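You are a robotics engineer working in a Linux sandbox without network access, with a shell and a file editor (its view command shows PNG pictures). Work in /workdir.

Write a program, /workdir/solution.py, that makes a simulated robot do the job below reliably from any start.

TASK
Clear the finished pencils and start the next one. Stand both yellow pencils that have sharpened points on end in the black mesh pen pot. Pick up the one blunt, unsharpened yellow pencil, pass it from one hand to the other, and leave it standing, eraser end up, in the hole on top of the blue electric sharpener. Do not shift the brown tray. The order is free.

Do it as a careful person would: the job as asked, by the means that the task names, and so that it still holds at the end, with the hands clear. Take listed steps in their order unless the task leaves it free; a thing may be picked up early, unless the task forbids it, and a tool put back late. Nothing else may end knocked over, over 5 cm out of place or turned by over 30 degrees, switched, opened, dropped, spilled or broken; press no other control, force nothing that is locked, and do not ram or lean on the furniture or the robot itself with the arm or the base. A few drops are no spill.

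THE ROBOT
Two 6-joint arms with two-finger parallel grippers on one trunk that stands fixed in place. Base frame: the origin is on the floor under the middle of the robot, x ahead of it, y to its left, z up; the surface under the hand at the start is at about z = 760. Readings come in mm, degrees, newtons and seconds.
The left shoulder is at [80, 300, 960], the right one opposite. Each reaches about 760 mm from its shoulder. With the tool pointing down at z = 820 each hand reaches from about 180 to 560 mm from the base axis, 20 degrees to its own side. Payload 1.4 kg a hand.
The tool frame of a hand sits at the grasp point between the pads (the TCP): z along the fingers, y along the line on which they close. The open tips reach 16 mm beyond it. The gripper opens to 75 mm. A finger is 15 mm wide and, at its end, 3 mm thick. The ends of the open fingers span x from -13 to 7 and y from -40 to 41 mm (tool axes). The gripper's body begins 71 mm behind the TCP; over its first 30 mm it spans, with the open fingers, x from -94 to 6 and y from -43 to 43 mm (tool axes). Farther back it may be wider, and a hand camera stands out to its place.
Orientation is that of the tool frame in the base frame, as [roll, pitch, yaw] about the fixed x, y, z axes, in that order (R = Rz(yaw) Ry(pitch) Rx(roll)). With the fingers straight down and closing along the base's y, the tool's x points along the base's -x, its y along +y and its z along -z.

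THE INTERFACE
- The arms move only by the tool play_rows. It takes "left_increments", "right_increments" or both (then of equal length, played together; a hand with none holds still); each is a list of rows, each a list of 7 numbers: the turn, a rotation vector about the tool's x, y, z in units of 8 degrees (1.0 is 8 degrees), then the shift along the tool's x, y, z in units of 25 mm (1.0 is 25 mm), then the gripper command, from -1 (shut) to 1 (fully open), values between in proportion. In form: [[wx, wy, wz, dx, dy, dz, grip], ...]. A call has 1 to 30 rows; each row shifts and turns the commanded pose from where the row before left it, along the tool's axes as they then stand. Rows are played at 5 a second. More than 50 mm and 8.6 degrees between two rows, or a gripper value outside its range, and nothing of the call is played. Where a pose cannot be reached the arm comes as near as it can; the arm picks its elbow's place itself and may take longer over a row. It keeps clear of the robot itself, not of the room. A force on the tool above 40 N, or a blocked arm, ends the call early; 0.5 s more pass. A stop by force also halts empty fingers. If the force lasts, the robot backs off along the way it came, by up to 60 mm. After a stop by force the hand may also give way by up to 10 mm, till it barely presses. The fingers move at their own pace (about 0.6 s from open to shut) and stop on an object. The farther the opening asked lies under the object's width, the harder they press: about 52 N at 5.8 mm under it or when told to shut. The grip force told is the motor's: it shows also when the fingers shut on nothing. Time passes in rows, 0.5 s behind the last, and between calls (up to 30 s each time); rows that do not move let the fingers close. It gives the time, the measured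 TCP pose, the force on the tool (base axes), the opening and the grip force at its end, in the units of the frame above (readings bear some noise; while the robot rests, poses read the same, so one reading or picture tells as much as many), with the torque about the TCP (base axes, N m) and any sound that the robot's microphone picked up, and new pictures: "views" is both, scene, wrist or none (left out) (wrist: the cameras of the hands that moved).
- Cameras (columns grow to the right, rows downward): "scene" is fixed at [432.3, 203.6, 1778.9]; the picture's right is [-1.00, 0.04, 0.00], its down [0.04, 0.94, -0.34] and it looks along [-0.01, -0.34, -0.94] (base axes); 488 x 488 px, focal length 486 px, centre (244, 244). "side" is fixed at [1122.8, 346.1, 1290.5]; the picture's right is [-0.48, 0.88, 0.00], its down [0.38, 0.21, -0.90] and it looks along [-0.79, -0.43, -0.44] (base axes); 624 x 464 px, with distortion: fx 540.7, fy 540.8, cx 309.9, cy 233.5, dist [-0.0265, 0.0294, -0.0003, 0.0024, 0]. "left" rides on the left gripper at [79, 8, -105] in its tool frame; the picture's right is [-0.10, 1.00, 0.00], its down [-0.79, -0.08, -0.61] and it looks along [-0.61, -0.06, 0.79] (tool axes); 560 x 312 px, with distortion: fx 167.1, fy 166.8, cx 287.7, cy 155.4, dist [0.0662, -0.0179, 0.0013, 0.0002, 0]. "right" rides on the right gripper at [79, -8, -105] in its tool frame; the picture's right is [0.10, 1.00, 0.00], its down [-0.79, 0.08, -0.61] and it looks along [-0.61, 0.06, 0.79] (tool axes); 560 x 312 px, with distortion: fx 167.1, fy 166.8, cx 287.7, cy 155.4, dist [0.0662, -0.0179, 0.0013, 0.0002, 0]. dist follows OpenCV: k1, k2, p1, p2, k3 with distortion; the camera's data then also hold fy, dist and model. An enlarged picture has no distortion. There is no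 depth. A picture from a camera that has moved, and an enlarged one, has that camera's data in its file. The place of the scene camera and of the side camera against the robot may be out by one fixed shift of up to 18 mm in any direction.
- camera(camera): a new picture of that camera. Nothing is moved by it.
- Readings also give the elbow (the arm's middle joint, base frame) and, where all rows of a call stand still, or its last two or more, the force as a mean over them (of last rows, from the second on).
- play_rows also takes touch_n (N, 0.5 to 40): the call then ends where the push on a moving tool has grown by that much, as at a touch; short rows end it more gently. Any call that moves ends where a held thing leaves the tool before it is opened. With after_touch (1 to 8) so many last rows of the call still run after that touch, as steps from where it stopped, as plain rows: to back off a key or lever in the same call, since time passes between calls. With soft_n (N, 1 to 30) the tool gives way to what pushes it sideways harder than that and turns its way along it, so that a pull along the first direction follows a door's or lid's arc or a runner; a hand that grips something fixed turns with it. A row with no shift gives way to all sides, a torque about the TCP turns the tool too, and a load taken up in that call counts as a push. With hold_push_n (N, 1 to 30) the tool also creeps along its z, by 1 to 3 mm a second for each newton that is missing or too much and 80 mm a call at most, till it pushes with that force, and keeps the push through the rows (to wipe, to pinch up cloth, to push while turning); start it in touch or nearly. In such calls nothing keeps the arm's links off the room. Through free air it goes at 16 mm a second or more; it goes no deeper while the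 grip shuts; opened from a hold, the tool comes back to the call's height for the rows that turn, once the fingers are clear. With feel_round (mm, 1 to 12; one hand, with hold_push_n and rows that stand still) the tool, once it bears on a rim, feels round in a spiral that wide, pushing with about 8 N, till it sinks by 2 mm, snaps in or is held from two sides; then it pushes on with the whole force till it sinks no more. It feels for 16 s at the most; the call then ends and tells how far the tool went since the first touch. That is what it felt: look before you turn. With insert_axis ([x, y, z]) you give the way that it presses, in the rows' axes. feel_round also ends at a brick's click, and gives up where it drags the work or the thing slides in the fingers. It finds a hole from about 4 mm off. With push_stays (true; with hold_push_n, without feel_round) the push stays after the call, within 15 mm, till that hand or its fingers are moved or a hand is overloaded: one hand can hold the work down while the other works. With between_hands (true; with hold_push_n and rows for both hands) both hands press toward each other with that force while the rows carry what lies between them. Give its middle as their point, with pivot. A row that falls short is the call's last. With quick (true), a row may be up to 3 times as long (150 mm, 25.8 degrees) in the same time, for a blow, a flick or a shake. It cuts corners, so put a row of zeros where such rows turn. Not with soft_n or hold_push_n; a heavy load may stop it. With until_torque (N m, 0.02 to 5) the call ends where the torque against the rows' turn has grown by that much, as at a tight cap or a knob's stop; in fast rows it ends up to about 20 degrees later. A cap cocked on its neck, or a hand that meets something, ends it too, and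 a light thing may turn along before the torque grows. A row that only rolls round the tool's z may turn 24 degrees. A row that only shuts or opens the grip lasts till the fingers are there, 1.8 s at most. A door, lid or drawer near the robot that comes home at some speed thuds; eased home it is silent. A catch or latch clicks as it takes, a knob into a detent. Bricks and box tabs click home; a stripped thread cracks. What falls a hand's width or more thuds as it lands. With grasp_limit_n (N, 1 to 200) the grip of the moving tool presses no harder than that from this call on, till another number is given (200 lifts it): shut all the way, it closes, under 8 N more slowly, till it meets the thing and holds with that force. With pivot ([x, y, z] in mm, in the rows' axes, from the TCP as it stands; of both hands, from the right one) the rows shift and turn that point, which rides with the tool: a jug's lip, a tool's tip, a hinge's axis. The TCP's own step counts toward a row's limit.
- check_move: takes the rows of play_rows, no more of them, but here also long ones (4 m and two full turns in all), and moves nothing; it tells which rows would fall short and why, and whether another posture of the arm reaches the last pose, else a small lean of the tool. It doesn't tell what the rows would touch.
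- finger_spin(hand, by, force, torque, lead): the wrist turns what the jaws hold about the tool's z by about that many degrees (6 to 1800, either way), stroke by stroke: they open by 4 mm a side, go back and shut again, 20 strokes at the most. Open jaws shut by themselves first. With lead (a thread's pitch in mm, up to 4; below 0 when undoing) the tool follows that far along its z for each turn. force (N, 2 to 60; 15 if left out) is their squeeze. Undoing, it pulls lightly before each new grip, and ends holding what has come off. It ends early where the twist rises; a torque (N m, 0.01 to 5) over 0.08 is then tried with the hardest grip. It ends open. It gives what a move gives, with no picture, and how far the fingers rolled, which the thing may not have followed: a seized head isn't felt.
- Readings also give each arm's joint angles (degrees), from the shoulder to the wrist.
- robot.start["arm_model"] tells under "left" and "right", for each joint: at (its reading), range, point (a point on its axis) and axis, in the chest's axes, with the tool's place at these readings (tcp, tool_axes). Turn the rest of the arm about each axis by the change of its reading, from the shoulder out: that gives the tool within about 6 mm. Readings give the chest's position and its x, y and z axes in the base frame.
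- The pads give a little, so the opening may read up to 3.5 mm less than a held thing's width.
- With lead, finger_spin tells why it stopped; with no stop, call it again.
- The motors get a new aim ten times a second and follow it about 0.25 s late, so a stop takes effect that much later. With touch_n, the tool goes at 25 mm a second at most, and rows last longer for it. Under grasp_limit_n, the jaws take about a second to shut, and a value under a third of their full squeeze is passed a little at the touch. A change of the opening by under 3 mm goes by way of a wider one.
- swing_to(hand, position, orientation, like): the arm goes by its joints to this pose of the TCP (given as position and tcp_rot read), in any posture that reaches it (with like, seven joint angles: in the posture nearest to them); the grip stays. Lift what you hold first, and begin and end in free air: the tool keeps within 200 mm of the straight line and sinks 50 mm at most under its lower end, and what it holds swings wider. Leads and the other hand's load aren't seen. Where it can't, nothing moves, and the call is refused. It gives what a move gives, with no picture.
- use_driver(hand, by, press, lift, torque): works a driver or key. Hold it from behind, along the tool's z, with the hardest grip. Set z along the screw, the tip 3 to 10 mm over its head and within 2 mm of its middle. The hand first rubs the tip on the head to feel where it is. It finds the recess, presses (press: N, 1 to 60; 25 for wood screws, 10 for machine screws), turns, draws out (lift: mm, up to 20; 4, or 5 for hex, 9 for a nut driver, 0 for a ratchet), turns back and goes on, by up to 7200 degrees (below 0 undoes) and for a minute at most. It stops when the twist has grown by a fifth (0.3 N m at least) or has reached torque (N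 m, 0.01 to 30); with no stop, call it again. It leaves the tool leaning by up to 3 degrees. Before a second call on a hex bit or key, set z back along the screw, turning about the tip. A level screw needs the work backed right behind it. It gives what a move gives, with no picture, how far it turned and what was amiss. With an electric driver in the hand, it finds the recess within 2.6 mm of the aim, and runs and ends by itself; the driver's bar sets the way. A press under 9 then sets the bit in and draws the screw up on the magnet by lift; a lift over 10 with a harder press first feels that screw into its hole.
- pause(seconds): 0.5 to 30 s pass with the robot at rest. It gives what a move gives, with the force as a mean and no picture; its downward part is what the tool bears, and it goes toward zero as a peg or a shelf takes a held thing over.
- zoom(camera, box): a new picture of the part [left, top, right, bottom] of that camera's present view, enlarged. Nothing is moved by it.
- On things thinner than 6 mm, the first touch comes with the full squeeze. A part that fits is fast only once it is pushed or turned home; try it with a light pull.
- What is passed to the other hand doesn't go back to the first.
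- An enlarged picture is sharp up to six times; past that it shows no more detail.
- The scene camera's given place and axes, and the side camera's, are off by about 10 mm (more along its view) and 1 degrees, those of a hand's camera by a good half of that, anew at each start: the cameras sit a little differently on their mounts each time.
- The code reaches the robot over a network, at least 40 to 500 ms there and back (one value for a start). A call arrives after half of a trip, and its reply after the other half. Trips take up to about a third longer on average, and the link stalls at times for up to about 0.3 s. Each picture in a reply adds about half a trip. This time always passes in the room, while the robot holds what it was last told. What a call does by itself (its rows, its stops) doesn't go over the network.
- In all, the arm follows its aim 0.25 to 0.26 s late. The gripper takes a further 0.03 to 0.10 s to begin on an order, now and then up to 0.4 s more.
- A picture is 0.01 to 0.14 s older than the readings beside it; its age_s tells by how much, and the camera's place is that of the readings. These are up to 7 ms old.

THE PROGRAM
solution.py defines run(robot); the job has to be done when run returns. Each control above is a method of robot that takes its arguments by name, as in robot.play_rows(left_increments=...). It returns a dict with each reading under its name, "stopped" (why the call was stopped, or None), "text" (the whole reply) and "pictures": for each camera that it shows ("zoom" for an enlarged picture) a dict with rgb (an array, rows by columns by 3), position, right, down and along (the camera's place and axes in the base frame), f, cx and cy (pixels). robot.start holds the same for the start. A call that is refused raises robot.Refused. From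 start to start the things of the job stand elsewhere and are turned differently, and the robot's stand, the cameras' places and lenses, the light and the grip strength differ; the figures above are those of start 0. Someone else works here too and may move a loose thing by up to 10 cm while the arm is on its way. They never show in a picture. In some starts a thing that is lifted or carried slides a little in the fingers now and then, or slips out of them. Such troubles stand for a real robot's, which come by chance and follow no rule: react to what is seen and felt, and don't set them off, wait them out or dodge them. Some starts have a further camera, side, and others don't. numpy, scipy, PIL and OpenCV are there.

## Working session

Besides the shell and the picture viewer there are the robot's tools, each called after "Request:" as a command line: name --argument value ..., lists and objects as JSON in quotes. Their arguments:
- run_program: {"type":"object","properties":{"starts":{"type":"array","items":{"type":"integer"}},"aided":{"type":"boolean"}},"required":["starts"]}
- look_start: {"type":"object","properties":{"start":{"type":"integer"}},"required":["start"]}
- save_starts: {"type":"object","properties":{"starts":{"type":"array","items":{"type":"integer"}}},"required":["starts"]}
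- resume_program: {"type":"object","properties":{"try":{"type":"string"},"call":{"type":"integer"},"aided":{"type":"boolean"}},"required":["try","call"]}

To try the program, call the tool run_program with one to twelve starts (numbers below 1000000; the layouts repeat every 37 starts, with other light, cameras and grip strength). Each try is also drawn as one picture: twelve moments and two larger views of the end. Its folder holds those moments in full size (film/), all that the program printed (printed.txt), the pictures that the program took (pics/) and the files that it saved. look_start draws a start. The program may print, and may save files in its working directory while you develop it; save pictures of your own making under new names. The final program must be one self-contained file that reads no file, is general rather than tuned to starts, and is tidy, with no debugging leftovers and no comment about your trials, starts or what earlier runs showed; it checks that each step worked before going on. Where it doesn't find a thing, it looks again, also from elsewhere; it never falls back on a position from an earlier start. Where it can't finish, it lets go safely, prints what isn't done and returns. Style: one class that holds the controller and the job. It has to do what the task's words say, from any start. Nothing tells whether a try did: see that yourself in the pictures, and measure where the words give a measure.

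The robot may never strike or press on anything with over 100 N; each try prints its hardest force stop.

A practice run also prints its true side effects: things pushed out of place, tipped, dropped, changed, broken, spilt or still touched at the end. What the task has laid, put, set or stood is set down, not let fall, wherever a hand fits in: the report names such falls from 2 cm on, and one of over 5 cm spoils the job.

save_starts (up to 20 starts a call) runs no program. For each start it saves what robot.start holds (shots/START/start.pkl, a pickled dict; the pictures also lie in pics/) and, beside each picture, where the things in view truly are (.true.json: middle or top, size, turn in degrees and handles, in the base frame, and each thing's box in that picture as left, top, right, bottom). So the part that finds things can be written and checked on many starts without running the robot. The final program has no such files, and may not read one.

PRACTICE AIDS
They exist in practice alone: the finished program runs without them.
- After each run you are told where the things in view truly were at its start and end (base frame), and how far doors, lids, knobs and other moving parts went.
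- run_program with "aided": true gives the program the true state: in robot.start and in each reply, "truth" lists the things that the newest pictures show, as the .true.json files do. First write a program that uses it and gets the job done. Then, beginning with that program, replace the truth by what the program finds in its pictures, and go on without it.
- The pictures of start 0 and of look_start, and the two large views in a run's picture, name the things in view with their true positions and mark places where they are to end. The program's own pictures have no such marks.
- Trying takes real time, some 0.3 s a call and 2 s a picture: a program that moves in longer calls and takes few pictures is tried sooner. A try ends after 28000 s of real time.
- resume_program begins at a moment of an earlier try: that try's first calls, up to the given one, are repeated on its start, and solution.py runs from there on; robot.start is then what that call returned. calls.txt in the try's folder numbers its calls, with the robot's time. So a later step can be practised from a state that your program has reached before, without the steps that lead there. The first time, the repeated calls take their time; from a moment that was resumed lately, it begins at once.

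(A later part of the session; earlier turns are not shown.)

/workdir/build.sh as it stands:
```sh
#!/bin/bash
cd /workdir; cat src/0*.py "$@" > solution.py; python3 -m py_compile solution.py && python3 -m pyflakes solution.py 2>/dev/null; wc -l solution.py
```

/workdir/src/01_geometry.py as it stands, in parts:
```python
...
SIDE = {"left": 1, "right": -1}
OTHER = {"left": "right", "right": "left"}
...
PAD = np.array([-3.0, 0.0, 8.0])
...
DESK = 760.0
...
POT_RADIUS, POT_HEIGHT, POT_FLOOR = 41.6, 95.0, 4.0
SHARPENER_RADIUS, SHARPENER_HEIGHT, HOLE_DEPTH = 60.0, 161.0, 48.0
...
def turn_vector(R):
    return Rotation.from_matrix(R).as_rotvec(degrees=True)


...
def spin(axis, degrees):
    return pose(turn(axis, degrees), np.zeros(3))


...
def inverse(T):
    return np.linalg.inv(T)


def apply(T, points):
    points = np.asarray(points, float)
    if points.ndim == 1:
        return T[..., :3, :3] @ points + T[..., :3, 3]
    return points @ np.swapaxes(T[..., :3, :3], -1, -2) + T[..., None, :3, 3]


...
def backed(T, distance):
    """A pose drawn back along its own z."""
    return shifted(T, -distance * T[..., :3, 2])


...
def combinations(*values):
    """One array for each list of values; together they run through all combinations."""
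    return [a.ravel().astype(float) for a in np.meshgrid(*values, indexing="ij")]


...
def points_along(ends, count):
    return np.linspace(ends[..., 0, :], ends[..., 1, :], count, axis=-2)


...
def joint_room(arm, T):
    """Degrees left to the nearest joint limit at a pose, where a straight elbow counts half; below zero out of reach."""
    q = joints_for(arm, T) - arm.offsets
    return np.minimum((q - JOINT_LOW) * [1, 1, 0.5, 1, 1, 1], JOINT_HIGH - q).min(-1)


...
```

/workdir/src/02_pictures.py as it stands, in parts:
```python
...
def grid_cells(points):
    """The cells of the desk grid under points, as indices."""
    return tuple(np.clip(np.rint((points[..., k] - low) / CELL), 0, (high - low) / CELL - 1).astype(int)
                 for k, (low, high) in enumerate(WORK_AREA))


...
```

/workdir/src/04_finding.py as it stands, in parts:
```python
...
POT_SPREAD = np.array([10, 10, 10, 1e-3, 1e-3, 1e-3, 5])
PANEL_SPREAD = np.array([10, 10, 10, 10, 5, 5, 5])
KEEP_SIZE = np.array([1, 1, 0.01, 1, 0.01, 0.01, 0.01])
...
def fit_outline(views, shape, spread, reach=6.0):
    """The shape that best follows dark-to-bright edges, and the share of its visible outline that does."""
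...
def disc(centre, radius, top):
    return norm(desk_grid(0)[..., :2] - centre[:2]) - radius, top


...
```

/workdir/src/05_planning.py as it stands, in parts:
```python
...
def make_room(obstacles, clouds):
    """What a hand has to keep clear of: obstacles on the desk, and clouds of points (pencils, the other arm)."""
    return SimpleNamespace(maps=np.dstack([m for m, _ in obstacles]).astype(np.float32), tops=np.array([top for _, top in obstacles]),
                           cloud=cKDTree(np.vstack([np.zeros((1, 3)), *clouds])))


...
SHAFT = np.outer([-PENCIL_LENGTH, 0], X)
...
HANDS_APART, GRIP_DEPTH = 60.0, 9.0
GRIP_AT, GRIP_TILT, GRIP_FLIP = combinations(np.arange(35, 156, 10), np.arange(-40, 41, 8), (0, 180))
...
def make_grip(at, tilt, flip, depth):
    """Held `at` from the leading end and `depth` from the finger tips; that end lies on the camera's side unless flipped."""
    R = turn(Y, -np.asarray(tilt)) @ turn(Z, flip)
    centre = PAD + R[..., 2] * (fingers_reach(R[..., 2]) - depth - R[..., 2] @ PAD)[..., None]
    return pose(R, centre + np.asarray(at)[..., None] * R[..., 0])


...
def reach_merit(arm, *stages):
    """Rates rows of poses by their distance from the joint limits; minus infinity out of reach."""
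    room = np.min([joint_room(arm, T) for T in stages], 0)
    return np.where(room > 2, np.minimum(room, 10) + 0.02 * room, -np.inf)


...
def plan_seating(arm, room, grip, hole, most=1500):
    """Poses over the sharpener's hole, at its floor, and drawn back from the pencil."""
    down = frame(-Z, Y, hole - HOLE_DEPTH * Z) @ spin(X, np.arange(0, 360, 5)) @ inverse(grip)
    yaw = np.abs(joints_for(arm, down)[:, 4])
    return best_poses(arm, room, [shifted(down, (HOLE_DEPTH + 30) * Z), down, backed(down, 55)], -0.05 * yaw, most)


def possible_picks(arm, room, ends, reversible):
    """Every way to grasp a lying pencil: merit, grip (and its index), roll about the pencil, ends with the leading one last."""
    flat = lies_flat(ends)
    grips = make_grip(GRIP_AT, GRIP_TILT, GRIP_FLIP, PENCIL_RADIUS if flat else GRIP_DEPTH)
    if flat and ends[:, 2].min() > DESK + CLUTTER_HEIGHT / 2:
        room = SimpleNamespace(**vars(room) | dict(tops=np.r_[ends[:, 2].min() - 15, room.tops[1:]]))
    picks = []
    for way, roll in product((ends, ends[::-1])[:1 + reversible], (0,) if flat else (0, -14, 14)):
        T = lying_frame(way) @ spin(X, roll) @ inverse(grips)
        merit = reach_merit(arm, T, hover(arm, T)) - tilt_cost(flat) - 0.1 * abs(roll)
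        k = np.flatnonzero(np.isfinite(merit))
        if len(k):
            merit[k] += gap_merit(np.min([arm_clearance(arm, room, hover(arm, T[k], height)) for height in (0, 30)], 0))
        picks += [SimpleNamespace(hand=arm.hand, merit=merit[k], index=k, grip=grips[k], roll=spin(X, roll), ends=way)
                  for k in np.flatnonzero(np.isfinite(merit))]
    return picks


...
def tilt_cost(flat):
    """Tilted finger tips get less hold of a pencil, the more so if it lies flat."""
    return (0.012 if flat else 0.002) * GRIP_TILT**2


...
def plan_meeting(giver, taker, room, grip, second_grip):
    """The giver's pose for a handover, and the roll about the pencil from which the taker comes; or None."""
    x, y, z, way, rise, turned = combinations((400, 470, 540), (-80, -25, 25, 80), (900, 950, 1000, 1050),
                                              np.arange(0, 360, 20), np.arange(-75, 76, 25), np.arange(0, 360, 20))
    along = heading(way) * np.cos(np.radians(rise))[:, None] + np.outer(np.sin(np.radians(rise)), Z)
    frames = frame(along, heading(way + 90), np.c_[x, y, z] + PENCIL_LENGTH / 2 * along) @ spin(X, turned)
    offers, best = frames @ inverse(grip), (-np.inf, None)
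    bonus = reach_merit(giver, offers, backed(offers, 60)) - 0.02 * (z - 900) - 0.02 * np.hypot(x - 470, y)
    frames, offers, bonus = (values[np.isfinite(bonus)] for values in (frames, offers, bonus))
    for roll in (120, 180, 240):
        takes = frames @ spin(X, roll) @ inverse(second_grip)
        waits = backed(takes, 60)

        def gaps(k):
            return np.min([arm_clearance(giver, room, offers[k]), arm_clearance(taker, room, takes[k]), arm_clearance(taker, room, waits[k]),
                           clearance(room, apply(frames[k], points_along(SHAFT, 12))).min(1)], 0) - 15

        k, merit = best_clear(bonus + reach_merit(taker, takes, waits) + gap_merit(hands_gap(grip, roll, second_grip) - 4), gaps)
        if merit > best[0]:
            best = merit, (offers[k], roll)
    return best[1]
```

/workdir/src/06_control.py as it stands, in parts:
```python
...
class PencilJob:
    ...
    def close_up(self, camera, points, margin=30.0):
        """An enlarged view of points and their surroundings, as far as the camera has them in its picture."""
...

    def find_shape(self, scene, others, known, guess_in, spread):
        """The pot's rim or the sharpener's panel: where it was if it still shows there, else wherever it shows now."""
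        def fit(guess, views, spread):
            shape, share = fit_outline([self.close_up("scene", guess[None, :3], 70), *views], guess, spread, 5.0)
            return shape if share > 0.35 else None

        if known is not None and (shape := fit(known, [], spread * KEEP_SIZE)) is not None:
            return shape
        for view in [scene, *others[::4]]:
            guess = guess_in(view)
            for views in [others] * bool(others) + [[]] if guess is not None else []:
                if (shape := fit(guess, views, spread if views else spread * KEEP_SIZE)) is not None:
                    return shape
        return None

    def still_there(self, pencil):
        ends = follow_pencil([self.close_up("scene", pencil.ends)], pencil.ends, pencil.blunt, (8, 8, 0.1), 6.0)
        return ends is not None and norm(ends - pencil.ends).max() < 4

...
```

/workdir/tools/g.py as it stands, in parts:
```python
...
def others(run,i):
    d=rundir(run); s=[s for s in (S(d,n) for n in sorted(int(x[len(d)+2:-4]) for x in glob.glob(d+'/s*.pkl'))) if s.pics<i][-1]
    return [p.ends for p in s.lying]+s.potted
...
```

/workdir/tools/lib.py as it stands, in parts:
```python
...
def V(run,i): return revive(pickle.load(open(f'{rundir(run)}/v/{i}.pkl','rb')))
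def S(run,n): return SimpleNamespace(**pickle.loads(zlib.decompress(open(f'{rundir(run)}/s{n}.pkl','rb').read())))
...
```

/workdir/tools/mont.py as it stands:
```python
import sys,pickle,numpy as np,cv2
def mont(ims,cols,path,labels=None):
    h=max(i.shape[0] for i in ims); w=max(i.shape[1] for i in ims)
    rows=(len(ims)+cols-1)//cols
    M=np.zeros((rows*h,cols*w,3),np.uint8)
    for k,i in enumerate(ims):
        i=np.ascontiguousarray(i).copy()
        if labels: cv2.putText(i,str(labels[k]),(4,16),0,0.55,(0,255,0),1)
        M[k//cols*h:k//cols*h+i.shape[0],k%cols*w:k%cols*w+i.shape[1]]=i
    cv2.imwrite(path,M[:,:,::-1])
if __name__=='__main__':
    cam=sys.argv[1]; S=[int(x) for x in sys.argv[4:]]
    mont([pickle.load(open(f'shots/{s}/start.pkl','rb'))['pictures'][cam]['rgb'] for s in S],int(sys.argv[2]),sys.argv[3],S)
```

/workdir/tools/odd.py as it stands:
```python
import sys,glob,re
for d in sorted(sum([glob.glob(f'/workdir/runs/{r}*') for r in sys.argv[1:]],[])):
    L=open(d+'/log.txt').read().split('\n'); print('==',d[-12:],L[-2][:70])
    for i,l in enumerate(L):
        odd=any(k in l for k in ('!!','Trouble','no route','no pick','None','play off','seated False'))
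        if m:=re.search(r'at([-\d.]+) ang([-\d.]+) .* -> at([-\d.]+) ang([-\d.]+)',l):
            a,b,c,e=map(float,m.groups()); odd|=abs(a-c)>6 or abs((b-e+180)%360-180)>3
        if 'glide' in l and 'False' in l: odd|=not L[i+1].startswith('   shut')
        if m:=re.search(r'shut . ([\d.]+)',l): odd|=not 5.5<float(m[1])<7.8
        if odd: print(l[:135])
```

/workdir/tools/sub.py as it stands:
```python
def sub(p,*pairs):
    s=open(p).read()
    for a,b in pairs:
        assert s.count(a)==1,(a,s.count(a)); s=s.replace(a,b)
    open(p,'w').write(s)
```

View /workdir/runs/019_start136/film.png

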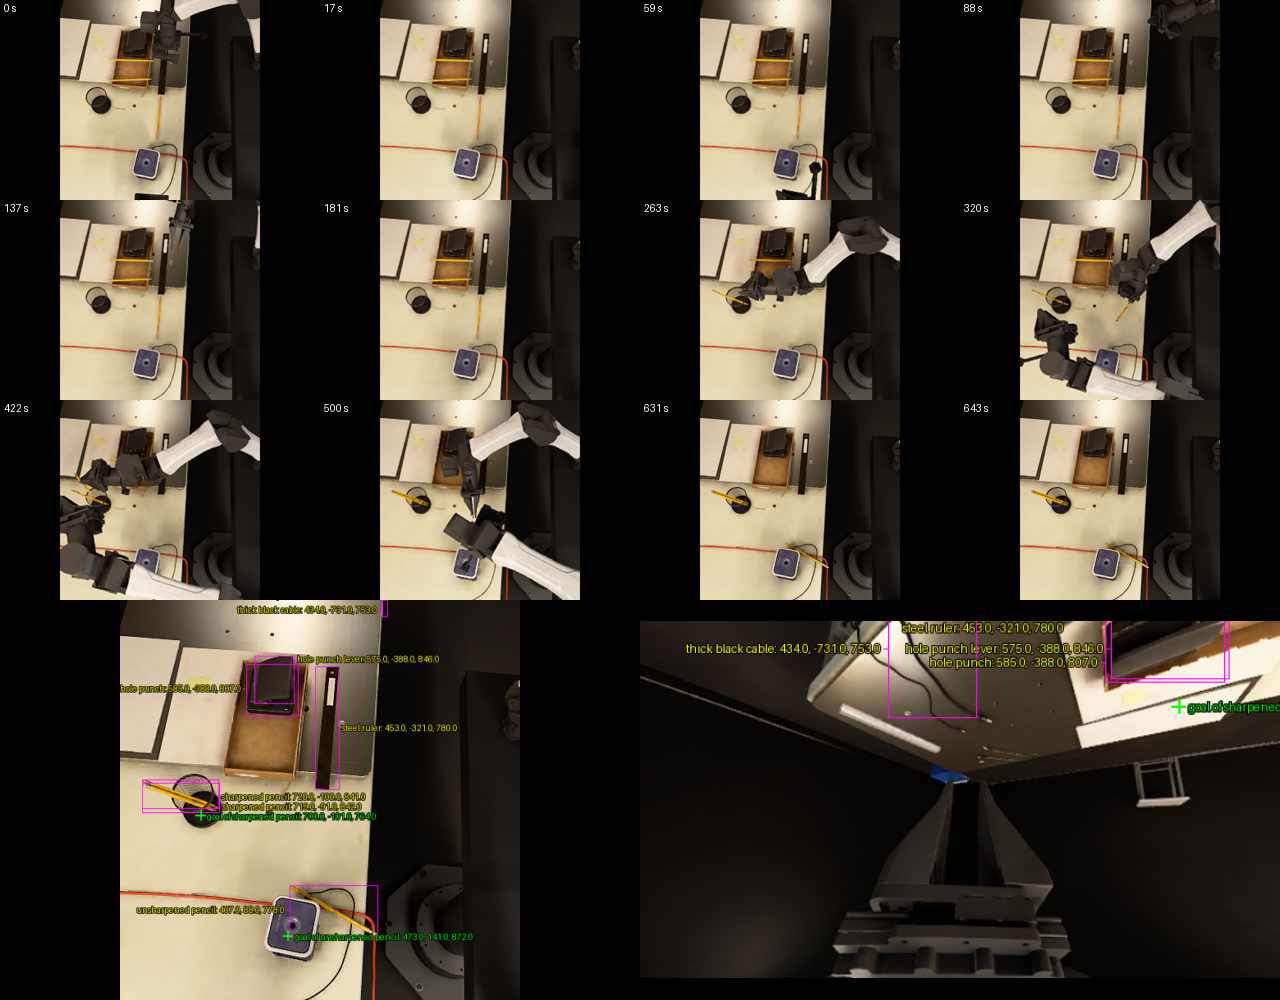

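```bash
cd /workdir; sed -n '/c282/,$p' runs/019_start142/log.txt | grep -v "play off" | cut -c1-150; python3 tools/odd.py 019 | grep -v "play off" | grep -E "==|glide|shut|!!|route" | cut -c1-130
cat > tools/t16.py <<'EOF'
exec(open('/workdir/tools/lib.py').read())
import re
# shares of the known-shape fits in look_round
out={'pot':[],'shp':[]}
for d in sorted(glob.glob('/workdir/runs/01[569]*')):
    L=[l for l in open(d+'/log.txt') if l.startswith('[c') and 'look_round' in l][1:]
    for l in L:
        c,p=map(int,re.match(r'\[c(\d+) p(\d+)',l).groups()); s=S(d,c)
        for name,shape,spread,k in (('pot',s.pot,POT_SPREAD,2),('shp',s.sharpener,PANEL_SPREAD,3)):
            try: v=V(d,p+k)
            except Exception: continue
            out[name].append((round(fit_outline([v],shape,spread*KEEP_SIZE,5.)[1],2),d[-3:],p+k))
for n,o in out.items(): print(n,np.percentile([x[0] for x in o],[5,25,50,95]).round(2).tolist(),[(float(a),b,c) for a,b,c in sorted(o)[:8]])
EOF
OMP_NUM_THREADS=1 python3 tools/t16.py
```

```text
[c282 p107 t595 r1211] put_in_sharpener
   grip [108, 109] at155.4 ang23.8 y[ 0.1 -0.6] dep0.9 -> None
   grip [108, 109, 110] at155.4 ang23.8 y[ 0.1 -0.6] dep0.9 -> at157.7 ang24.1 y[0.  0.7] dep1.5
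   grip [111, 112] at157.7 ang24.1 y[0.  0.7] dep1.5 -> at157.6 ang24.1 y[-0.3  0.5] dep1.9
   glide l False 22 miss [ 0.8 -0.2  9.1] 0.3deg F[-1.9  0.   0.5] lead 12.4
   glide l False 22 miss [ 0.5 -0.3  9. ] 0.4deg F[-3.1  0.3  3. ] lead 12.9
   glide l False 22 miss [ 0.2 -0.3  8.9] 0.4deg F[-3.2  0.3 -0.7] lead 12.7
Trouble: pencil and sharpener are no longer as they were seen.
[c380 p116 t753 r1573] look_round
   potted 121 [81, 2, 67, -24, 12, -91] [-57, 49, 71, 36, 12, -91]
   pot [569.8 -43.5 856.   41.4] shp [424.1 192.1 921.   84.1] potted 2 lying
[c391 p121 t781 r1641] put_in_sharpener
   grip [122, 123] at157.6 ang24.1 y[-0.3  0.5] dep1.9 -> at156.9 ang23.7 y[-0.3  0.6] dep2.0
   grip [124, 125] at156.9 ang23.7 y[-0.3  0.6] dep2.0 -> at157.7 ang24.0 y[1.4 3.9] dep1.3
   glide l True 22 miss [-0.1 -0.3 -1.3] 0.2deg F[2.8 0.5 2.3] lead 0.5
   confirm 127 [0.1 0.6 0.4]
[c428 p127 t838 r1778] look_round
   potted 132 [51, -17, 90, 20, 32, -91] [-39, 72, 59, 20, -28, -91]
   seated 134 True
   pot [569.8 -43.5 856.   41.4] shp [423.9 191.9 921.   84.2] potted 2 lying
Done.
[c448 p134 t902 r1888]
== 019_start132 [c310 p103 t637 r1146]
== 019_start133 [c278 p89 t572 r1105]
== 019_start134 [c316 p104 t582 r1034]
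== 019_start135 [c386 p157 t980 r1958]
== 019_start136 [c309 p109 t628 r1081]
   glide r False 10 miss [1.3 0.9 2.3] 0.4deg F[1.1 0.6 8.4] lead 13.0
== 019_start137 [c334 p104 t590 r1077]
   glide r False 11 miss [1.2 0.9 2. ] 0.3deg F[-1.6  0.5  2.8] lead 13.6
== 019_start138 [c397 p121 t828 r1537]
== 019_start139 [c351 p93 t724 r1319]
   glide r False 9 miss [2.7 2.1 3. ] 0.6deg F[0.4 0.2 3.1] lead 13.4
   glide l False 15 miss [0.4 0.4 7.4] 0.5deg F[-0.4  1.5 -1.5] lead 12.5
   glide l False 20 miss [ 0.8 -0.7  4.6] 0.2deg F[-0.1 -0.3  3. ] lead 13.0
== 019_start140 [c301 p110 t567 r1057]
== 019_start141 [c316 p124 t671 r1225]
== 019_start142 [c448 p134 t902 r1888]
   glide l False 22 miss [ 0.8 -0.2  9.1] 0.3deg F[-1.9  0.   0.5] lead 12.4
   glide l False 22 miss [ 0.5 -0.3  9. ] 0.4deg F[-3.1  0.3  3. ] lead 12.9
   glide l False 22 miss [ 0.2 -0.3  8.9] 0.4deg F[-3.2  0.3 -0.7] lead 12.7
== 019_start143 [c262 p89 t574 r1083]
pot [0.57, 0.64, 0.68, 0.79] [(0.12, '140', 55), (0.15, '140', 87), (0.51, '115', 53), (0.52, '115', 63), (0.55, '113', 78), (0.55, '134', 71), (0.57, '113', 64), (0.57, '134', 78)]
shp [0.84, 0.88, 0.88, 0.88] [(0.0, '140', 56), (0.0, '140', 88), (0.01, '142', 93), (0.52, '142', 105), (0.69, '142', 119), (0.84, '132', 48), (0.84, '142', 54), (0.84, '142', 72)]
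```

```bash
cd /workdir; cat > /tmp/e.py <<'EOF'
exec(open('/workdir/tools/sub.py').read())
s=open('/workdir/src/06_control.py').read()
a=s.index('    def find_shape('); b=s.index('    def still_there(')
s=s[:a]+'''    def find_shape(self, scene, others, known, guess_in, spread):
        """The pot's rim or the sharpener's panel: where it was, unless it shows clearly better elsewhere; or None."""
        def fit(guess, views):
            close = self.close_up("scene", guess[None, :3], 70)
            return fit_outline([close, *views], guess, spread if views else spread * KEEP_SIZE, 5.0)

        kept, kept_share = (None, 0) if known is None else fit(known, [])
        for guess in map(guess_in, [scene, *others[::4]]):
            for views in [others] * bool(others) + [[]] if guess is not None else []:
                shape, share = fit(guess, views)
                if max(share, kept_share) > 0.35:
                    return kept if kept_share > max(share - 0.1, 0.35) else shape
        return kept if kept_share > 0.35 else None

'''+s[b:]
open('/workdir/src/06_control.py','w').write(s)
sub('/workdir/src/05_planning.py',
('''    bonus = reach_merit(giver, offers, backed(offers, 60)) - 0.02 * (z - 900) - 0.02 * np.hypot(x - 470, y)
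''','''    bare_below = room.maps[grid_cells(apply(frames, points_along(SHAFT, 3)))].min((1, 2))
    bonus = reach_merit(giver, offers, backed(offers, 60)) - 0.02 * (z - 900) + 0.05 * np.clip(bare_below, -40, 80)
'''),
('combinations((400, 470, 540), (-80, -25, 25, 80)','combinations((400, 450, 500, 550), (-80, -25, 25, 80)'),
('''    """The giver's pose for a handover, and the roll about the pencil from which the taker comes; or None."""''',
'''    """The giver's pose for a handover, best over bare desk, and the roll about the pencil from which the taker comes; or None."""'''))
EOF
python3 /tmp/e.py
cat > tools/t12.py <<'EOF'
from lib import *
import re
for d in sorted(glob.glob('/workdir/runs/01[569]*')):
    l=[l for l in open(d+'/log.txt') if l.startswith('[c') and 'hand_over' in l][0]; s=S(d,int(re.match(r'\[c(\d+)',l)[1]))
    obst=[(m.astype(np.float32),t) for m,t in s.obstacles]+[disc(s.pot,POT_RADIUS,s.pot[2]),disc(s.sharpener,SHARPENER_RADIUS,s.sharpener[2])]
    room=make_room(obst,[points_along(e,25) for e in s.potted])
    grips=make_grip(GRIP_AT,GRIP_TILT,GRIP_FLIP,GRIP_DEPTH); giver=s.held.hand; taker=OTHER[giver]; grip=s.held.grip
    merits=np.array([plan_seating(s.arms[taker],room,g,s.sharpener[:3])[1] for g in grips])
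    apart=np.abs(GRIP_AT-(grip[:3,3]-PAD)@grip[:3,0]); merit=np.where(apart>HANDS_APART-15,merits+0.2*np.minimum(apart,HANDS_APART)-tilt_cost(False),-np.inf)
    t=time.time()
    for n,k in enumerate(np.argsort(-merit)[:min(6,np.isfinite(merit).sum())]):
        if r:=plan_meeting(s.arms[giver],s.arms[taker],room,grip,grips[k]): break
    e=apply(r[0]@grip,SHAFT); take=r[0]@grip@spin(X,r[1])@inverse(grips[k])
    print(d[-3:],n,r[1],e.ravel().round().astype(int).tolist(),int(s.sharpener[0]),'bare',int(room.maps[grid_cells(points_along(e,3))].min()),'room',int(joint_room(s.arms[giver],r[0])),int(joint_room(s.arms[taker],take)),round(time.time()-t,1))
EOF
cd tools; OMP_NUM_THREADS=1 python3 t12.py
```

```text
113 0 120 [496, -1, 992, 504, -49, 808] 423 bare 69 room 16 44 0.7
114 0 120 [462, -4, 992, 438, -46, 808] 476 bare 69 room 12 33 0.3
115 0 120 [469, -9, 992, 431, -41, 808] 472 bare 68 room 10 39 0.4
116 0 120 [446, -1, 992, 454, -49, 808] 478 bare 63 room 13 16 0.3
117 0 180 [381, -9, 1092, 419, -41, 908] 424 bare 81 room 10 34 0.3
118 0 180 [464, -25, 1090, 636, -25, 1010] 527 bare 63 room 25 21 0.4
144 0 180 [431, -96, 992, 469, -64, 808] 520 bare 35 room 14 42 0.3
148 0 120 [462, -4, 992, 438, -46, 808] 433 bare 71 room 10 33 0.5
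119 0 120 [531, -41, 1042, 569, -9, 858] 516 bare 77 room 14 33 0.3
120 0 180 [427, -17, 1042, 473, -33, 858] 534 bare 17 room 11 20 0.4
121 0 120 [481, -9, 1042, 519, -41, 858] 423 bare 93 room 18 29 0.3
122 0 180 [464, -25, 1090, 636, -25, 1010] 519 bare 67 room 16 19 0.4
123 0 120 [438, -4, 1042, 462, -46, 858] 425 bare 60 room 11 32 0.3
124 0 120 [481, -9, 1042, 519, -41, 858] 414 bare 77 room 12 46 0.3
125 0 120 [446, -1, 992, 454, -49, 808] 418 bare 78 room 10 29 0.4
126 0 180 [419, -51, 1090, 581, -109, 1010] 479 bare 60 room 16 15 0.3
127 0 180 [375, -25, 992, 425, -25, 808] 471 bare 25 room 10 23 0.4
128 0 120 [475, -25, 1042, 525, -25, 858] 486 bare 83 room 17 18 0.3
129 0 180 [375, -25, 992, 425, -25, 808] 471 bare 31 room 11 22 0.4
130 0 120 [496, -1, 992, 504, -49, 808] 486 bare 74 room 12 23 0.3
132 0 240 [364, -80, 940, 536, -80, 860] 423 bare 40 room 25 18 0.3
133 0 180 [475, -25, 1042, 525, -25, 858] 420 bare 45 room 11 36 0.3
134 0 120 [454, -1, 992, 446, -49, 808] 473 bare 65 room 14 22 0.3
135 0 180 [464, -80, 1090, 636, -80, 1010] 537 bare 49 room 18 20 0.3
136 0 120 [462, -4, 992, 438, -46, 808] 476 bare 62 room 11 33 0.3
137 0 180 [464, -80, 1090, 636, -80, 1010] 526 bare 35 room 21 24 0.3
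138 0 120 [496, -1, 992, 504, -49, 808] 471 bare 69 room 14 16 0.3
139 0 120 [496, -1, 992, 504, -49, 808] 469 bare 73 room 17 18 0.3
140 0 180 [425, -25, 1092, 475, -25, 908] 482 bare 62 room 14 27 0.3
141 0 180 [414, -25, 1090, 586, -25, 1010] 519 bare 21 room 18 16 0.3
142 0 120 [446, -1, 1042, 454, -49, 858] 423 bare 72 room 10 41 0.3
143 0 180 [369, -51, 1090, 531, -109, 1010] 475 bare 17 room 14 16 0.3
```

```bash
cd /workdir; cat > tools/t17.py <<'EOF'
from lib import *
s=S('019_start136',299); p=s.lying[0]
src=open('/workdir/src/05_planning.py').read()
for rolls,top in (('(0, -14, 14)',26),('(0, -14, 14)',10),('(0, -14, 14, -28, 28)',26),('(0, -14, 14, -28, 28)',10),('(0, -14, 14, -28, 28,-40,40)',10)):
    exec(src.replace('(0, -14, 14)',rolls))
    obst=[(m.astype(np.float32),t) for m,t in s.obstacles]+[disc(s.pot,POT_RADIUS,s.pot[2]),disc(s.sharpener,SHARPENER_RADIUS,s.sharpener[2])]
    obst[0]=obst[0][0],DESK+top
    room=make_room(obst,[points_along(e,25) for e in s.potted])
    picks=[k for h in SIDE for k in possible_picks(s.arms[h],room,p.ends,False)]
    print(rolls,top,len(picks),[(k.hand,round(k.merit,1),GRIP_AT[k.index],GRIP_TILT[k.index],turn_vector(k.roll[:3,:3])[0].round()) for k in sorted(picks,key=lambda k:-k.merit)[:2]])
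EOF
cd tools; OMP_NUM_THREADS=1 python3 t17.py | sed 's/np.float64//g'
```

```text
(0, -14, 14) 26 0 []
(0, -14, 14) 10 7 [('right', (-1.5), (85.0), (16.0), (14.0)), ('right', (-3.0), (85.0), (24.0), (14.0))]
(0, -14, 14, -28, 28) 26 14 [('left', (-1.0), (85.0), (-24.0), (28.0)), ('right', (-1.1), (85.0), (-24.0), (28.0))]
(0, -14, 14, -28, 28) 10 40 [('left', (-1.0), (85.0), (-24.0), (28.0)), ('right', (-1.1), (85.0), (-24.0), (28.0))]
(0, -14, 14, -28, 28,-40,40) 10 70 [('left', (-1.0), (85.0), (-24.0), (28.0)), ('right', (-1.1), (85.0), (-24.0), (28.0))]
```

```bash
cd /workdir; cat > /tmp/e.py <<'EOF'
exec(open('/workdir/tools/sub.py').read())
sub('/workdir/src/05_planning.py',('(0, -14, 14)','(0, -14, 14, -28, 28)'),('- 0.1 * abs(roll)','- 0.008 * roll**2'))
EOF
python3 /tmp/e.py; cat src/03_calibration.py; awk 'length>130' src/*.py | wc -l;  awk 'length>120' src/*.py | wc -l; python3 -c "import black" ; python3 -c "import pyflakes; print('pyflakes')"
```

```text
# ------------------------------------------------------------- calibration

HAND_VIEW_SPREAD = np.r_[[0.09] * 3, [0.7] * 3]
FIXED_VIEW_SPREAD = np.r_[[1.0] * 3, [18.0] * 3]


def hand_camera_pose(arm, view):
    """The true pose of a hand's camera, from the joint angles read with its picture."""
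    mount = inverse(forward(NOMINAL[arm.hand], view.q)) @ view.given
    return forward(arm, view.q + joint_errors(arm, view.q, view.slack)) @ mount @ small_pose(arm.errors[MOUNT])


def camera_jacobian(arm, view, T):
    """How a hand's camera turns and shifts with each of its arm's errors."""
    def about(points, axes):
        return np.hstack([axes, np.radians(np.cross(axes, T[:3, 3] - points))]).T

    joints = about(*arm_chain(arm, view.q)[1:])
    torques, sides = joint_loads(arm, view.q, view.slack)
    return np.hstack([joints, np.kron(np.eye(2), T[:3, :3]), about(arm.base[:3, 3], np.eye(3)), np.eye(6)[:, 3:],
                      joints * torques, joints * sides])


def find_features(view):
    """Rays (camera frame, z = 1) and descriptors of features, in the picture and in its map of the desk."""
    grey = (255 * (view.grey / 255) ** 0.7).astype(np.uint8)
    mask = cv2.erode(np.uint8(view.free == FAR), np.ones((9, 9)), borderValue=0)
    desk = desk_grid(20)
    on_desk = pixels(view, desk).astype(np.float32)
    desk_mask = sample(mask, on_desk, 0) * (unit(desk - eye(view))[..., 2] < -0.45)
    found, codes = [np.zeros((0, 2))], [np.zeros((0, 128), np.float32)]
    for image, allowed, back in ((grey, mask, None), (sample(grey, on_desk), desk_mask, on_desk)):
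        keys, code = cv2.SIFT_create(900, contrastThreshold=0.012).detectAndCompute(image, allowed)
        if keys:
            uv = np.array([k.pt for k in keys]) - 0.25
            found.append(camera_rays(view, uv if back is None else sample(back, uv))[:, :2])
            codes.append(np.sqrt(code / code.sum(1, keepdims=True)))
    return np.vstack(found), np.vstack(codes)


def link_features(features, poses, tolerance):
    """Tracks of (view, feature) that look alike and whose rays meet within `tolerance` (rad)."""
    sights = [unit(np.c_[f, np.ones(len(f))]) @ T[:3, :3].T for (f, _), T in zip(features, poses)]
    links = []
    for i in range(len(features)):
        for j in range(i):
            if min(len(sights[i]), len(sights[j])) < 8:
                continue
            distance = np.sqrt(np.maximum(2 - 2 * features[i][1] @ features[j][1].T, 0))
            a, b = np.arange(len(distance)), distance.argmin(1)
            nearest = np.partition(distance, 1, axis=1)
            plane = unit(np.cross(poses[i][:3, 3] - poses[j][:3, 3] + 1e-6, sights[i]))
            good = ((nearest[:, 0] < (0.75 if tolerance > 0.03 else 0.85) * nearest[:, 1]) & (distance.argmin(0)[b] == a)
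                    & (np.abs((plane * sights[j][b]).sum(1)) < tolerance))
            a, b = a[good], b[good]
            if tolerance > 0.03:
                if len(a) < 12:
                    continue
                agree = cv2.findEssentialMat(features[i][0][a], features[j][0][b], np.eye(3), cv2.RANSAC, 0.99, 0.005)[1]
                if agree is None or agree.sum() < 10:
                    continue
                a, b = a[agree[:, 0] > 0], b[agree[:, 0] > 0]
            links += [(distance[m, n], (i, m), (j, n)) for m, n in zip(a, b)]
    track_of = {}
    for _, a, b in sorted(links):
        first, second = track_of.setdefault(a, dict([a])), track_of.setdefault(b, dict([b]))
        if not first.keys() & second.keys():
            first.update(second)
            track_of.update({item: first for item in second.items()})
    return [t for t in {id(t): t for t in track_of.values()}.values() if len(t) >= 3]


def reduced_system(poses, points, seen_by, owner, seen, scale):
    """Normal equations of the reprojection error in the poses alone, and the step of the points."""
    R, offset = poses[seen_by, :3, :3], points[owner] - poses[seen_by, :3, 3]
    local = np.einsum("nji,nj->ni", R, offset)
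    depth = np.maximum(local[:, 2:], 30)
    miss = local[:, :2] / depth - seen
    weight = (local[:, 2] > 30) / (scale**2 + (miss**2).sum(1))
    by_point = np.dstack([np.tile(np.eye(2), (len(R), 1, 1)), -local[:, :2] / depth]) / depth[:, :, None] @ R.transpose(0, 2, 1)
    by_pose = np.dstack([np.radians(np.cross(by_point, offset[:, None, :])), -by_point])
    pose_t, point_t = (weight[:, None, None] * J.transpose(0, 2, 1) for J in (by_pose, by_point))
    n, m = len(poses), len(points)
    U, V, W = np.zeros((n, n, 6, 6)), np.tile(1e-4 * np.eye(3), (m, 1, 1)), np.zeros((m, n, 6, 3))
    pose_slope, point_slope = np.zeros((n, 6, 1)), np.zeros((m, 3, 1))
    np.add.at(U, (seen_by, seen_by), pose_t @ by_pose)
    np.add.at(V, owner, point_t @ by_point)
    np.add.at(pose_slope, seen_by, pose_t @ miss[:, :, None])
    np.add.at(point_slope, owner, point_t @ miss[:, :, None])
    W[owner, seen_by] = pose_t @ by_point
    W, V = W.reshape(m, 6 * n, 3), np.linalg.inv(V)
    WV = W @ V
    S = U.transpose(0, 2, 1, 3).reshape(6 * n, 6 * n) - np.tensordot(WV, W, ([0, 2], [0, 2]))
    slope = pose_slope.ravel() - (WV @ point_slope).sum(0)[:, 0]
    return S, slope, lambda step: -(V @ point_slope)[:, :, 0] - step @ WV, np.hypot(*miss.T)


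def calibrate(views):
    """Bundle adjustment of both arms' errors and of the views' poses.

    Returns the arms, each view's pose, and how many of its features agree with the result.
    """
    features = [find_features(view) for view in views]
    n, k = len(views), len(USUAL_ERRORS)
    guess = np.r_[USUAL_ERRORS, USUAL_ERRORS, np.zeros(6 * n)]
    spread = np.concatenate([ERROR_SPREAD] * 2 + [HAND_VIEW_SPREAD if v.camera in SIDE else FIXED_VIEW_SPREAD for v in views])
    part = {"left": slice(0, k), "right": slice(k, 2 * k)}
    state = guess.copy()

    def model():
        arms = {hand: make_arm(hand, state[part[hand]]) for hand in SIDE}
        poses, J = [], np.hstack([np.zeros((6 * n, 2 * k)), np.eye(6 * n)])
        for i, (view, rest) in enumerate(zip(views, state[2 * k:].reshape(n, 6))):
            T = view.given
            if view.camera in SIDE:
                T = hand_camera_pose(arms[view.camera], view)
                J[6 * i:6 * i + 6, part[view.camera]] = camera_jacobian(arms[view.camera], view, T)
            poses.append(pose(turn(rest[:3], 1.0) @ T[:3, :3], T[:3, 3] + rest[3:]))
        return arms, np.array(poses), J

    agreeing = np.zeros(n)
    for tolerance, scales in ((0.15, (0.03, 0.01, 0.004)), (0.012, (0.004, 0.003))):
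        tracks = link_features(features, model()[1], tolerance)
        if not tracks:
            break
        owner, seen_by = np.array([(t, i) for t, track in enumerate(tracks) for i in track]).T
        seen = np.array([features[i][0][f] for track in tracks for i, f in track.items()])
        for scale in scales:
            poses = model()[1]
            sights = np.einsum("nij,nj->ni", poses[seen_by, :3, :3], unit(np.c_[seen, np.ones(len(seen))]))
            points = meeting_points(poses[seen_by, :3, 3], sights, owner, len(tracks))
            for _ in range(6):
                _, poses, J = model()
                S, slope, point_step, miss = reduced_system(poses, points, seen_by, owner, seen, scale)
                step = -np.linalg.solve(J.T @ S @ J + np.diag(spread**-2), J.T @ slope + (state - guess) / spread**2)
                state = state + step
                points += point_step(J @ step)
        agreeing = np.bincount(seen_by, miss < 0.006, n)
    return *model()[:2], agreeing


22
65Traceback (most recent call last):
  File "<string>", line 1, in <module>
    import black
ModuleNotFoundError: No module named 'black'
Traceback (most recent call last):
  File "<string>", line 1, in <module>
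    import pyflakes; print('pyflakes')
    ^^^^^^^^^^^^^^^
ModuleNotFoundError: No module named 'pyflakes'
```

```bash
cd /workdir; ./build.sh >/dev/null; awk 'length>120 {print FILENAME":"FNR": "$0}' src/*.py | sed 's/^src\///' | cut -c1-2,3- | sed -E 's/^0([0-9])_[a-z]+\.py/\1/'; python3 - <<'EOF'
import ast,re,collections
s=open('/workdir/solution.py').read(); t=ast.parse(s)
uses=collections.Counter([n.id for n in ast.walk(t) if isinstance(n,ast.Name) and isinstance(n.ctx,ast.Load)]+[n.attr for n in ast.walk(t) if isinstance(n,ast.Attribute) and isinstance(n.ctx,ast.Load)])
for n in ast.walk(t):
    if isinstance(n,ast.FunctionDef) and not uses[n.name]: print('unused def',n.name)
    if isinstance(n,ast.Name) and isinstance(n.ctx,ast.Store) and not uses[n.id] and n.id!='_': print('unused',n.id)
    if isinstance(n,ast.alias) and not uses[n.asname or n.name]: print('import',n.name)
    if isinstance(n,ast.FunctionDef):
        loc={m.id for m in ast.walk(n) if isinstance(m,ast.Name) and isinstance(m.ctx,ast.Load)}
        for x in [m.id for m in ast.walk(n) if isinstance(m,ast.Name) and isinstance(m.ctx,ast.Store)]+[a.arg for a in n.args.args]:
            if x not in loc and x not in('_','self'): print('local',n.name,x)
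EOF
```

```text
1:34: TOUR = [(-11, -29, 121, 51, -8, -100), (23, -12, 122, 24, 28, -93), (56, 20, 85, 80, 50, -89), (25, 43, 40, 87, 36, -95),
1:43: ERROR_SPREAD = np.array([[0.45, 0.45, 0.9, 2.2, 2.2, 2.2], [0.35, 0.35, 0.35, 4.5, 4.5, 4.5], [0.3, 0.35, 1e-3, 5.5, 3.5, 3.5],
1:167:     return SimpleNamespace(hand=hand, errors=errors, base=base, offsets=errors[OFFSET] + errors[SAG] * [0, 8, 5, 0.8, 0, 0])
1:212:     """Degrees left to the nearest joint limit at a pose, where a straight elbow counts half; below zero out of reach."""
1:261: FINGER = np.array([(x, y, z) for z, back, thickness in ((16, -13, 3), (8, -20, 4), (0, -27, 6), (-10, -35, 8), (-28, -50, 15),
1:266: CAMERA_BODY = np.vstack([box_points((68, -24, -138), (108, 24, -98), 15), box_points((-15, -10, -127), (74, 10, -115), 20)])
2:11:     K = np.array([[picture["f"], 0, picture["cx"] - 0.5], [0, picture.get("fy", picture["f"]), picture["cy"] - 0.5], [0, 0, 1]])
2:13:     return SimpleNamespace(camera=camera, rgb=rgb, K=K, dist=np.array(picture.get("dist", np.zeros(5)), float), given=given, T=given,
2:29:     flat = cv2.undistortPointsIter(uv.reshape(-1, 1, 2), view.K, view.dist, None, None, (cv2.TERM_CRITERIA_COUNT, 20, 0))
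3:53:             good = ((nearest[:, 0] < (0.75 if tolerance > 0.03 else 0.85) * nearest[:, 1]) & (distance.argmin(0)[b] == a)
3:59:                 agree = cv2.findEssentialMat(features[i][0][a], features[j][0][b], np.eye(3), cv2.RANSAC, 0.99, 0.005)[1]
3:80:     by_point = np.dstack([np.tile(np.eye(2), (len(R), 1, 1)), -local[:, :2] / depth]) / depth[:, :, None] @ R.transpose(0, 2, 1)
3:106:     spread = np.concatenate([ERROR_SPREAD] * 2 + [HAND_VIEW_SPREAD if v.camera in SIDE else FIXED_VIEW_SPREAD for v in views])
4:65:     ridge = np.clip(yellow - np.maximum(np.roll(yellow, 15, 1), np.roll(yellow, -15, 1)), 0, None) * visible(view, grid) * (yellow > 3)
4:95:         level = np.select([saturation[near] < usual - 0.3, saturation[near] > max(usual - 0.2, 0.3)], [np.minimum(yellow[near], 0), paint], yellow[near])
4:119:                 found += [(tips - eye(view)) @ plane / blur, ((trial - eye(view)) * np.cross(plane, sights)).sum(1) * stops / (2 * blur)]
4:142:         found += list((np.minimum(norm(middle - left), norm(middle - right)) / (norm(middle) + 60))[visible(view, points)])
4:167:     """A known pencil's ends, set right by new views; None if they don't show it there, with an end if that is asked for."""
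4:169:     return pencil_of(paint, blunt) if (seen.any() or not with_end) and stripe_scores(views, paint[None])[0] > 0.4 else None
4:192:     inner, outer = (np.minimum(*(sample(paint, pixels(view, points + k * unit(across)), 0) for k in (-half, half))) for half in (1.8, 5.6))
4:246:             good = clear & (best > 0) & (best < len(offsets) - 1) & (brightening(view, edge - step[:, 0], edge + step[:, 0]) > 0.12)
4:255:                 found.append(((points[good] - edge) * plane).sum(1) / np.hypot(0.5, norm(state[:3] - eye(view)) / view.K[0, 0]))
4:270:     edges = [brightening(view, ring_points(c, POT_RADIUS - 4, 24), ring_points(c, POT_RADIUS + 4, 24)) for c in (feet, rim)]
4:296:         scores.append(np.minimum(brightening(view, centres + points - 2.5 * normals, centres + points + 2.5 * normals), 0.3).mean(1))
4:346:         covered = np.any([r < 0] + [distance_to_segment(desk_grid(height), at_height(view, ends, DESK + height)) < 9 for ends in pencils], 0)
4:355:     punch = rectangle(*best_rectangle(np.where(inner, ~brown & ~brown_below & ~covered, -1), PUNCH_SIZE, [angle], 0), PUNCH_SIZE)
5:3: RAISES = np.array([(0, shoulder, elbow, 0, 0, 0) for shoulder, elbow in ((10, 0), (25, 0), (0, 15), (20, 20), (45, 0), (10, 45))])
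5:10:     return SimpleNamespace(maps=np.dstack([m for m, _ in obstacles]).astype(np.float32), tops=np.array([top for _, top in obstacles]),
5:51:         return np.minimum(arm_clearances(arm, room, T, OPENING), np.dstack([clearances(room, points), points[..., 2] - DESK]).min(1))
5:54:     stops = [park] + [stop for q in (start, goal) for stop in (*(q - RAISES), np.r_[q[0], park[1:]], np.r_[q[0], park[1:3], q[3:]])]
5:64:             if (a, b) not in checked and (gaps(joint_path(arm, nodes[a], nodes[b])) < np.minimum(needed[a], needed[b])).any():
5:74:     """Postures from which a hand's camera shows a row of targets, from a side that earlier views lack, with their merits.
5:84:     merit = np.minimum(norm(planes), 0.8) * np.clip(-2 * unit(sights)[:, 2], 0.05, 1) / (1 + np.abs(norm(sights) - 200) / 500)
5:89:     best = best[(arm_clearance(arm, room, T[best]) > ROUTE_MARGIN + 5) & (apply(T[best], hand_points(OPENING))[..., 2].min(1) > DESK + LOOKOUT_HEIGHT)]
5:111:     """Held `at` from the leading end and `depth` from the finger tips; that end lies on the camera's side unless flipped."""
5:144:     """The index and merit of the best choice once `gaps(indices)`, its clearance, is counted in; the index may be None."""
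5:170:     bonus = 0.08 * np.minimum(lean, 12) * np.cos(np.radians(way)) - 0.2 * np.clip(norm((feet - rim)[:, :2]) - 12, 0, None)
5:193:     """Every way to grasp a lying pencil: merit, grip (and its index), roll about the pencil, ends with the leading one last."""
5:227:     """Frames of a pencil on free desk, each with the merit of the best useful grasp there; `uses` rates each arm's grips."""
5:229:     ends = np.c_[x, y, 0 * x + DESK + PENCIL_RADIUS][:, None] + heading(way)[:, None] * [[-PENCIL_LENGTH / 2], [PENCIL_LENGTH / 2]]
5:236:         for k, way in product(np.argsort(-use)[:min(40, np.isfinite(use).sum())], (np.eye(4), REVERSED)[:1 + reversible]):
5:241:                 found = reach_merit(arms[hand], T, hover(arms[hand], T)) + use[k] + gap_merit(arm_clearance(arms[hand], room, T) - 4)
5:256:     points = np.vstack([apply(backed(taker, back), hand_points(opening)) for back, opening in ((0, 7), (0, OPENING + 10), (25, OPENING + 10))])
5:261:     """The giver's pose for a handover, best over bare desk, and the roll about the pencil from which the taker comes; or None."""
5:275:             return np.min([arm_clearance(giver, room, offers[k]), arm_clearance(taker, room, takes[k]), arm_clearance(taker, room, waits[k]),
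5:278:         k, merit = best_clear(bonus + reach_merit(taker, takes, waits) + gap_merit(hands_gap(grip, roll, second_grip) - 4), gaps)
6:5: HOLE_TRIALS = np.array([(0, 0, 0), (-1.2, 0, 0), (1.2, 0, 0), (0, 0, 0), (0, 1.6, 0), (0, -1.6, 0), (-2, 1.5, 0), (2, 0, 0), (-2, -1.5, 0)])
6:38:             self.slack[hand] = np.clip(self.slack[hand] - (self.read_joints(hand)[0] - before[hand]) / USUAL_ERRORS[PLAY][0], -1, 1)
6:85:             rows = np.c_[turn_vector(steps[:, :3, :3]) / 8, steps[:, :3, 3] / 25, np.full(len(steps), 2 * self.opening[hand] / FULL_OPENING - 1)]
6:124:         The arm is soft, so a few steps against something press on it only lightly. Friction too may hold it for some steps.
6:205:         """Takes a free hand's camera to where it best shows a row of targets; returns its enlarged view, if any, in a list."""
6:214:         """Adds hand views of the targets, at least so many and four at most, until `find` makes something of them; else None."""
6:276:             known = [at_height(view, ends, stripe[0, 2]) for ends in [pencil.ends for pencil in self.lying] + self.standing()]
6:277:             if not self.missing() or any((distance_to_segment(points_along(stripe, 10), ends) < 9).mean() > 0.45 for ends in known):
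6:279:             pencil = lying_pencil(first, stripe, others) or self.search(lambda views: lying_pencil(first, stripe, views[1:]),
6:281:             if pencil and not any(norm(end[:2] - self.pot[:2]) < POT_RADIUS and end[2] < self.pot[2] - 10 for end in pencil.ends):
6:303:         self.seated = self.search(lambda views: seated_pencil(views, hole), hole + np.outer(np.linspace(10, 140, 8), Z), [])
6:310:         """Finds anew where the pot, the sharpener and the pencils are; what the scene camera misses, the hands look for."""
6:344:                 if arm_clearance(self.arms[hand], self.room(), forward(self.arms[hand], mirrored(hand, q))) > ROUTE_MARGIN:
6:376:             return {hand: np.array([plan(self.arms[hand], grip)[1] if want else -np.inf for grip, want in zip(grips, wanted)]) for hand in SIDE}
6:384:         return {self.taker: seating[self.taker], OTHER[self.taker]: uses[OTHER[self.taker]] - 40} if self.taker else uses
6:395:                 choices.append((pick.merit + plan_laying(self.arms[pick.hand], room, pick.grip, *spots)[1] - detour, pick, spots))
6:454:             if self.search(self.measure_grip, targets, [self.close_up("scene", targets, 60)], 1, keep_clear=self.sweep(poses), margin=50) is None:
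6:470:         self.lying.append(SimpleNamespace(ends=self.held_ends() * [1, 1, 0] + (DESK + PENCIL_RADIUS) * Z, blunt=held.blunt))
6:499:             merit = np.where(apart > HANDS_APART - 15, merits + 0.2 * np.minimum(apart, HANDS_APART) - tilt_cost(False), -np.inf)
unused def rays
unused def __init__
```

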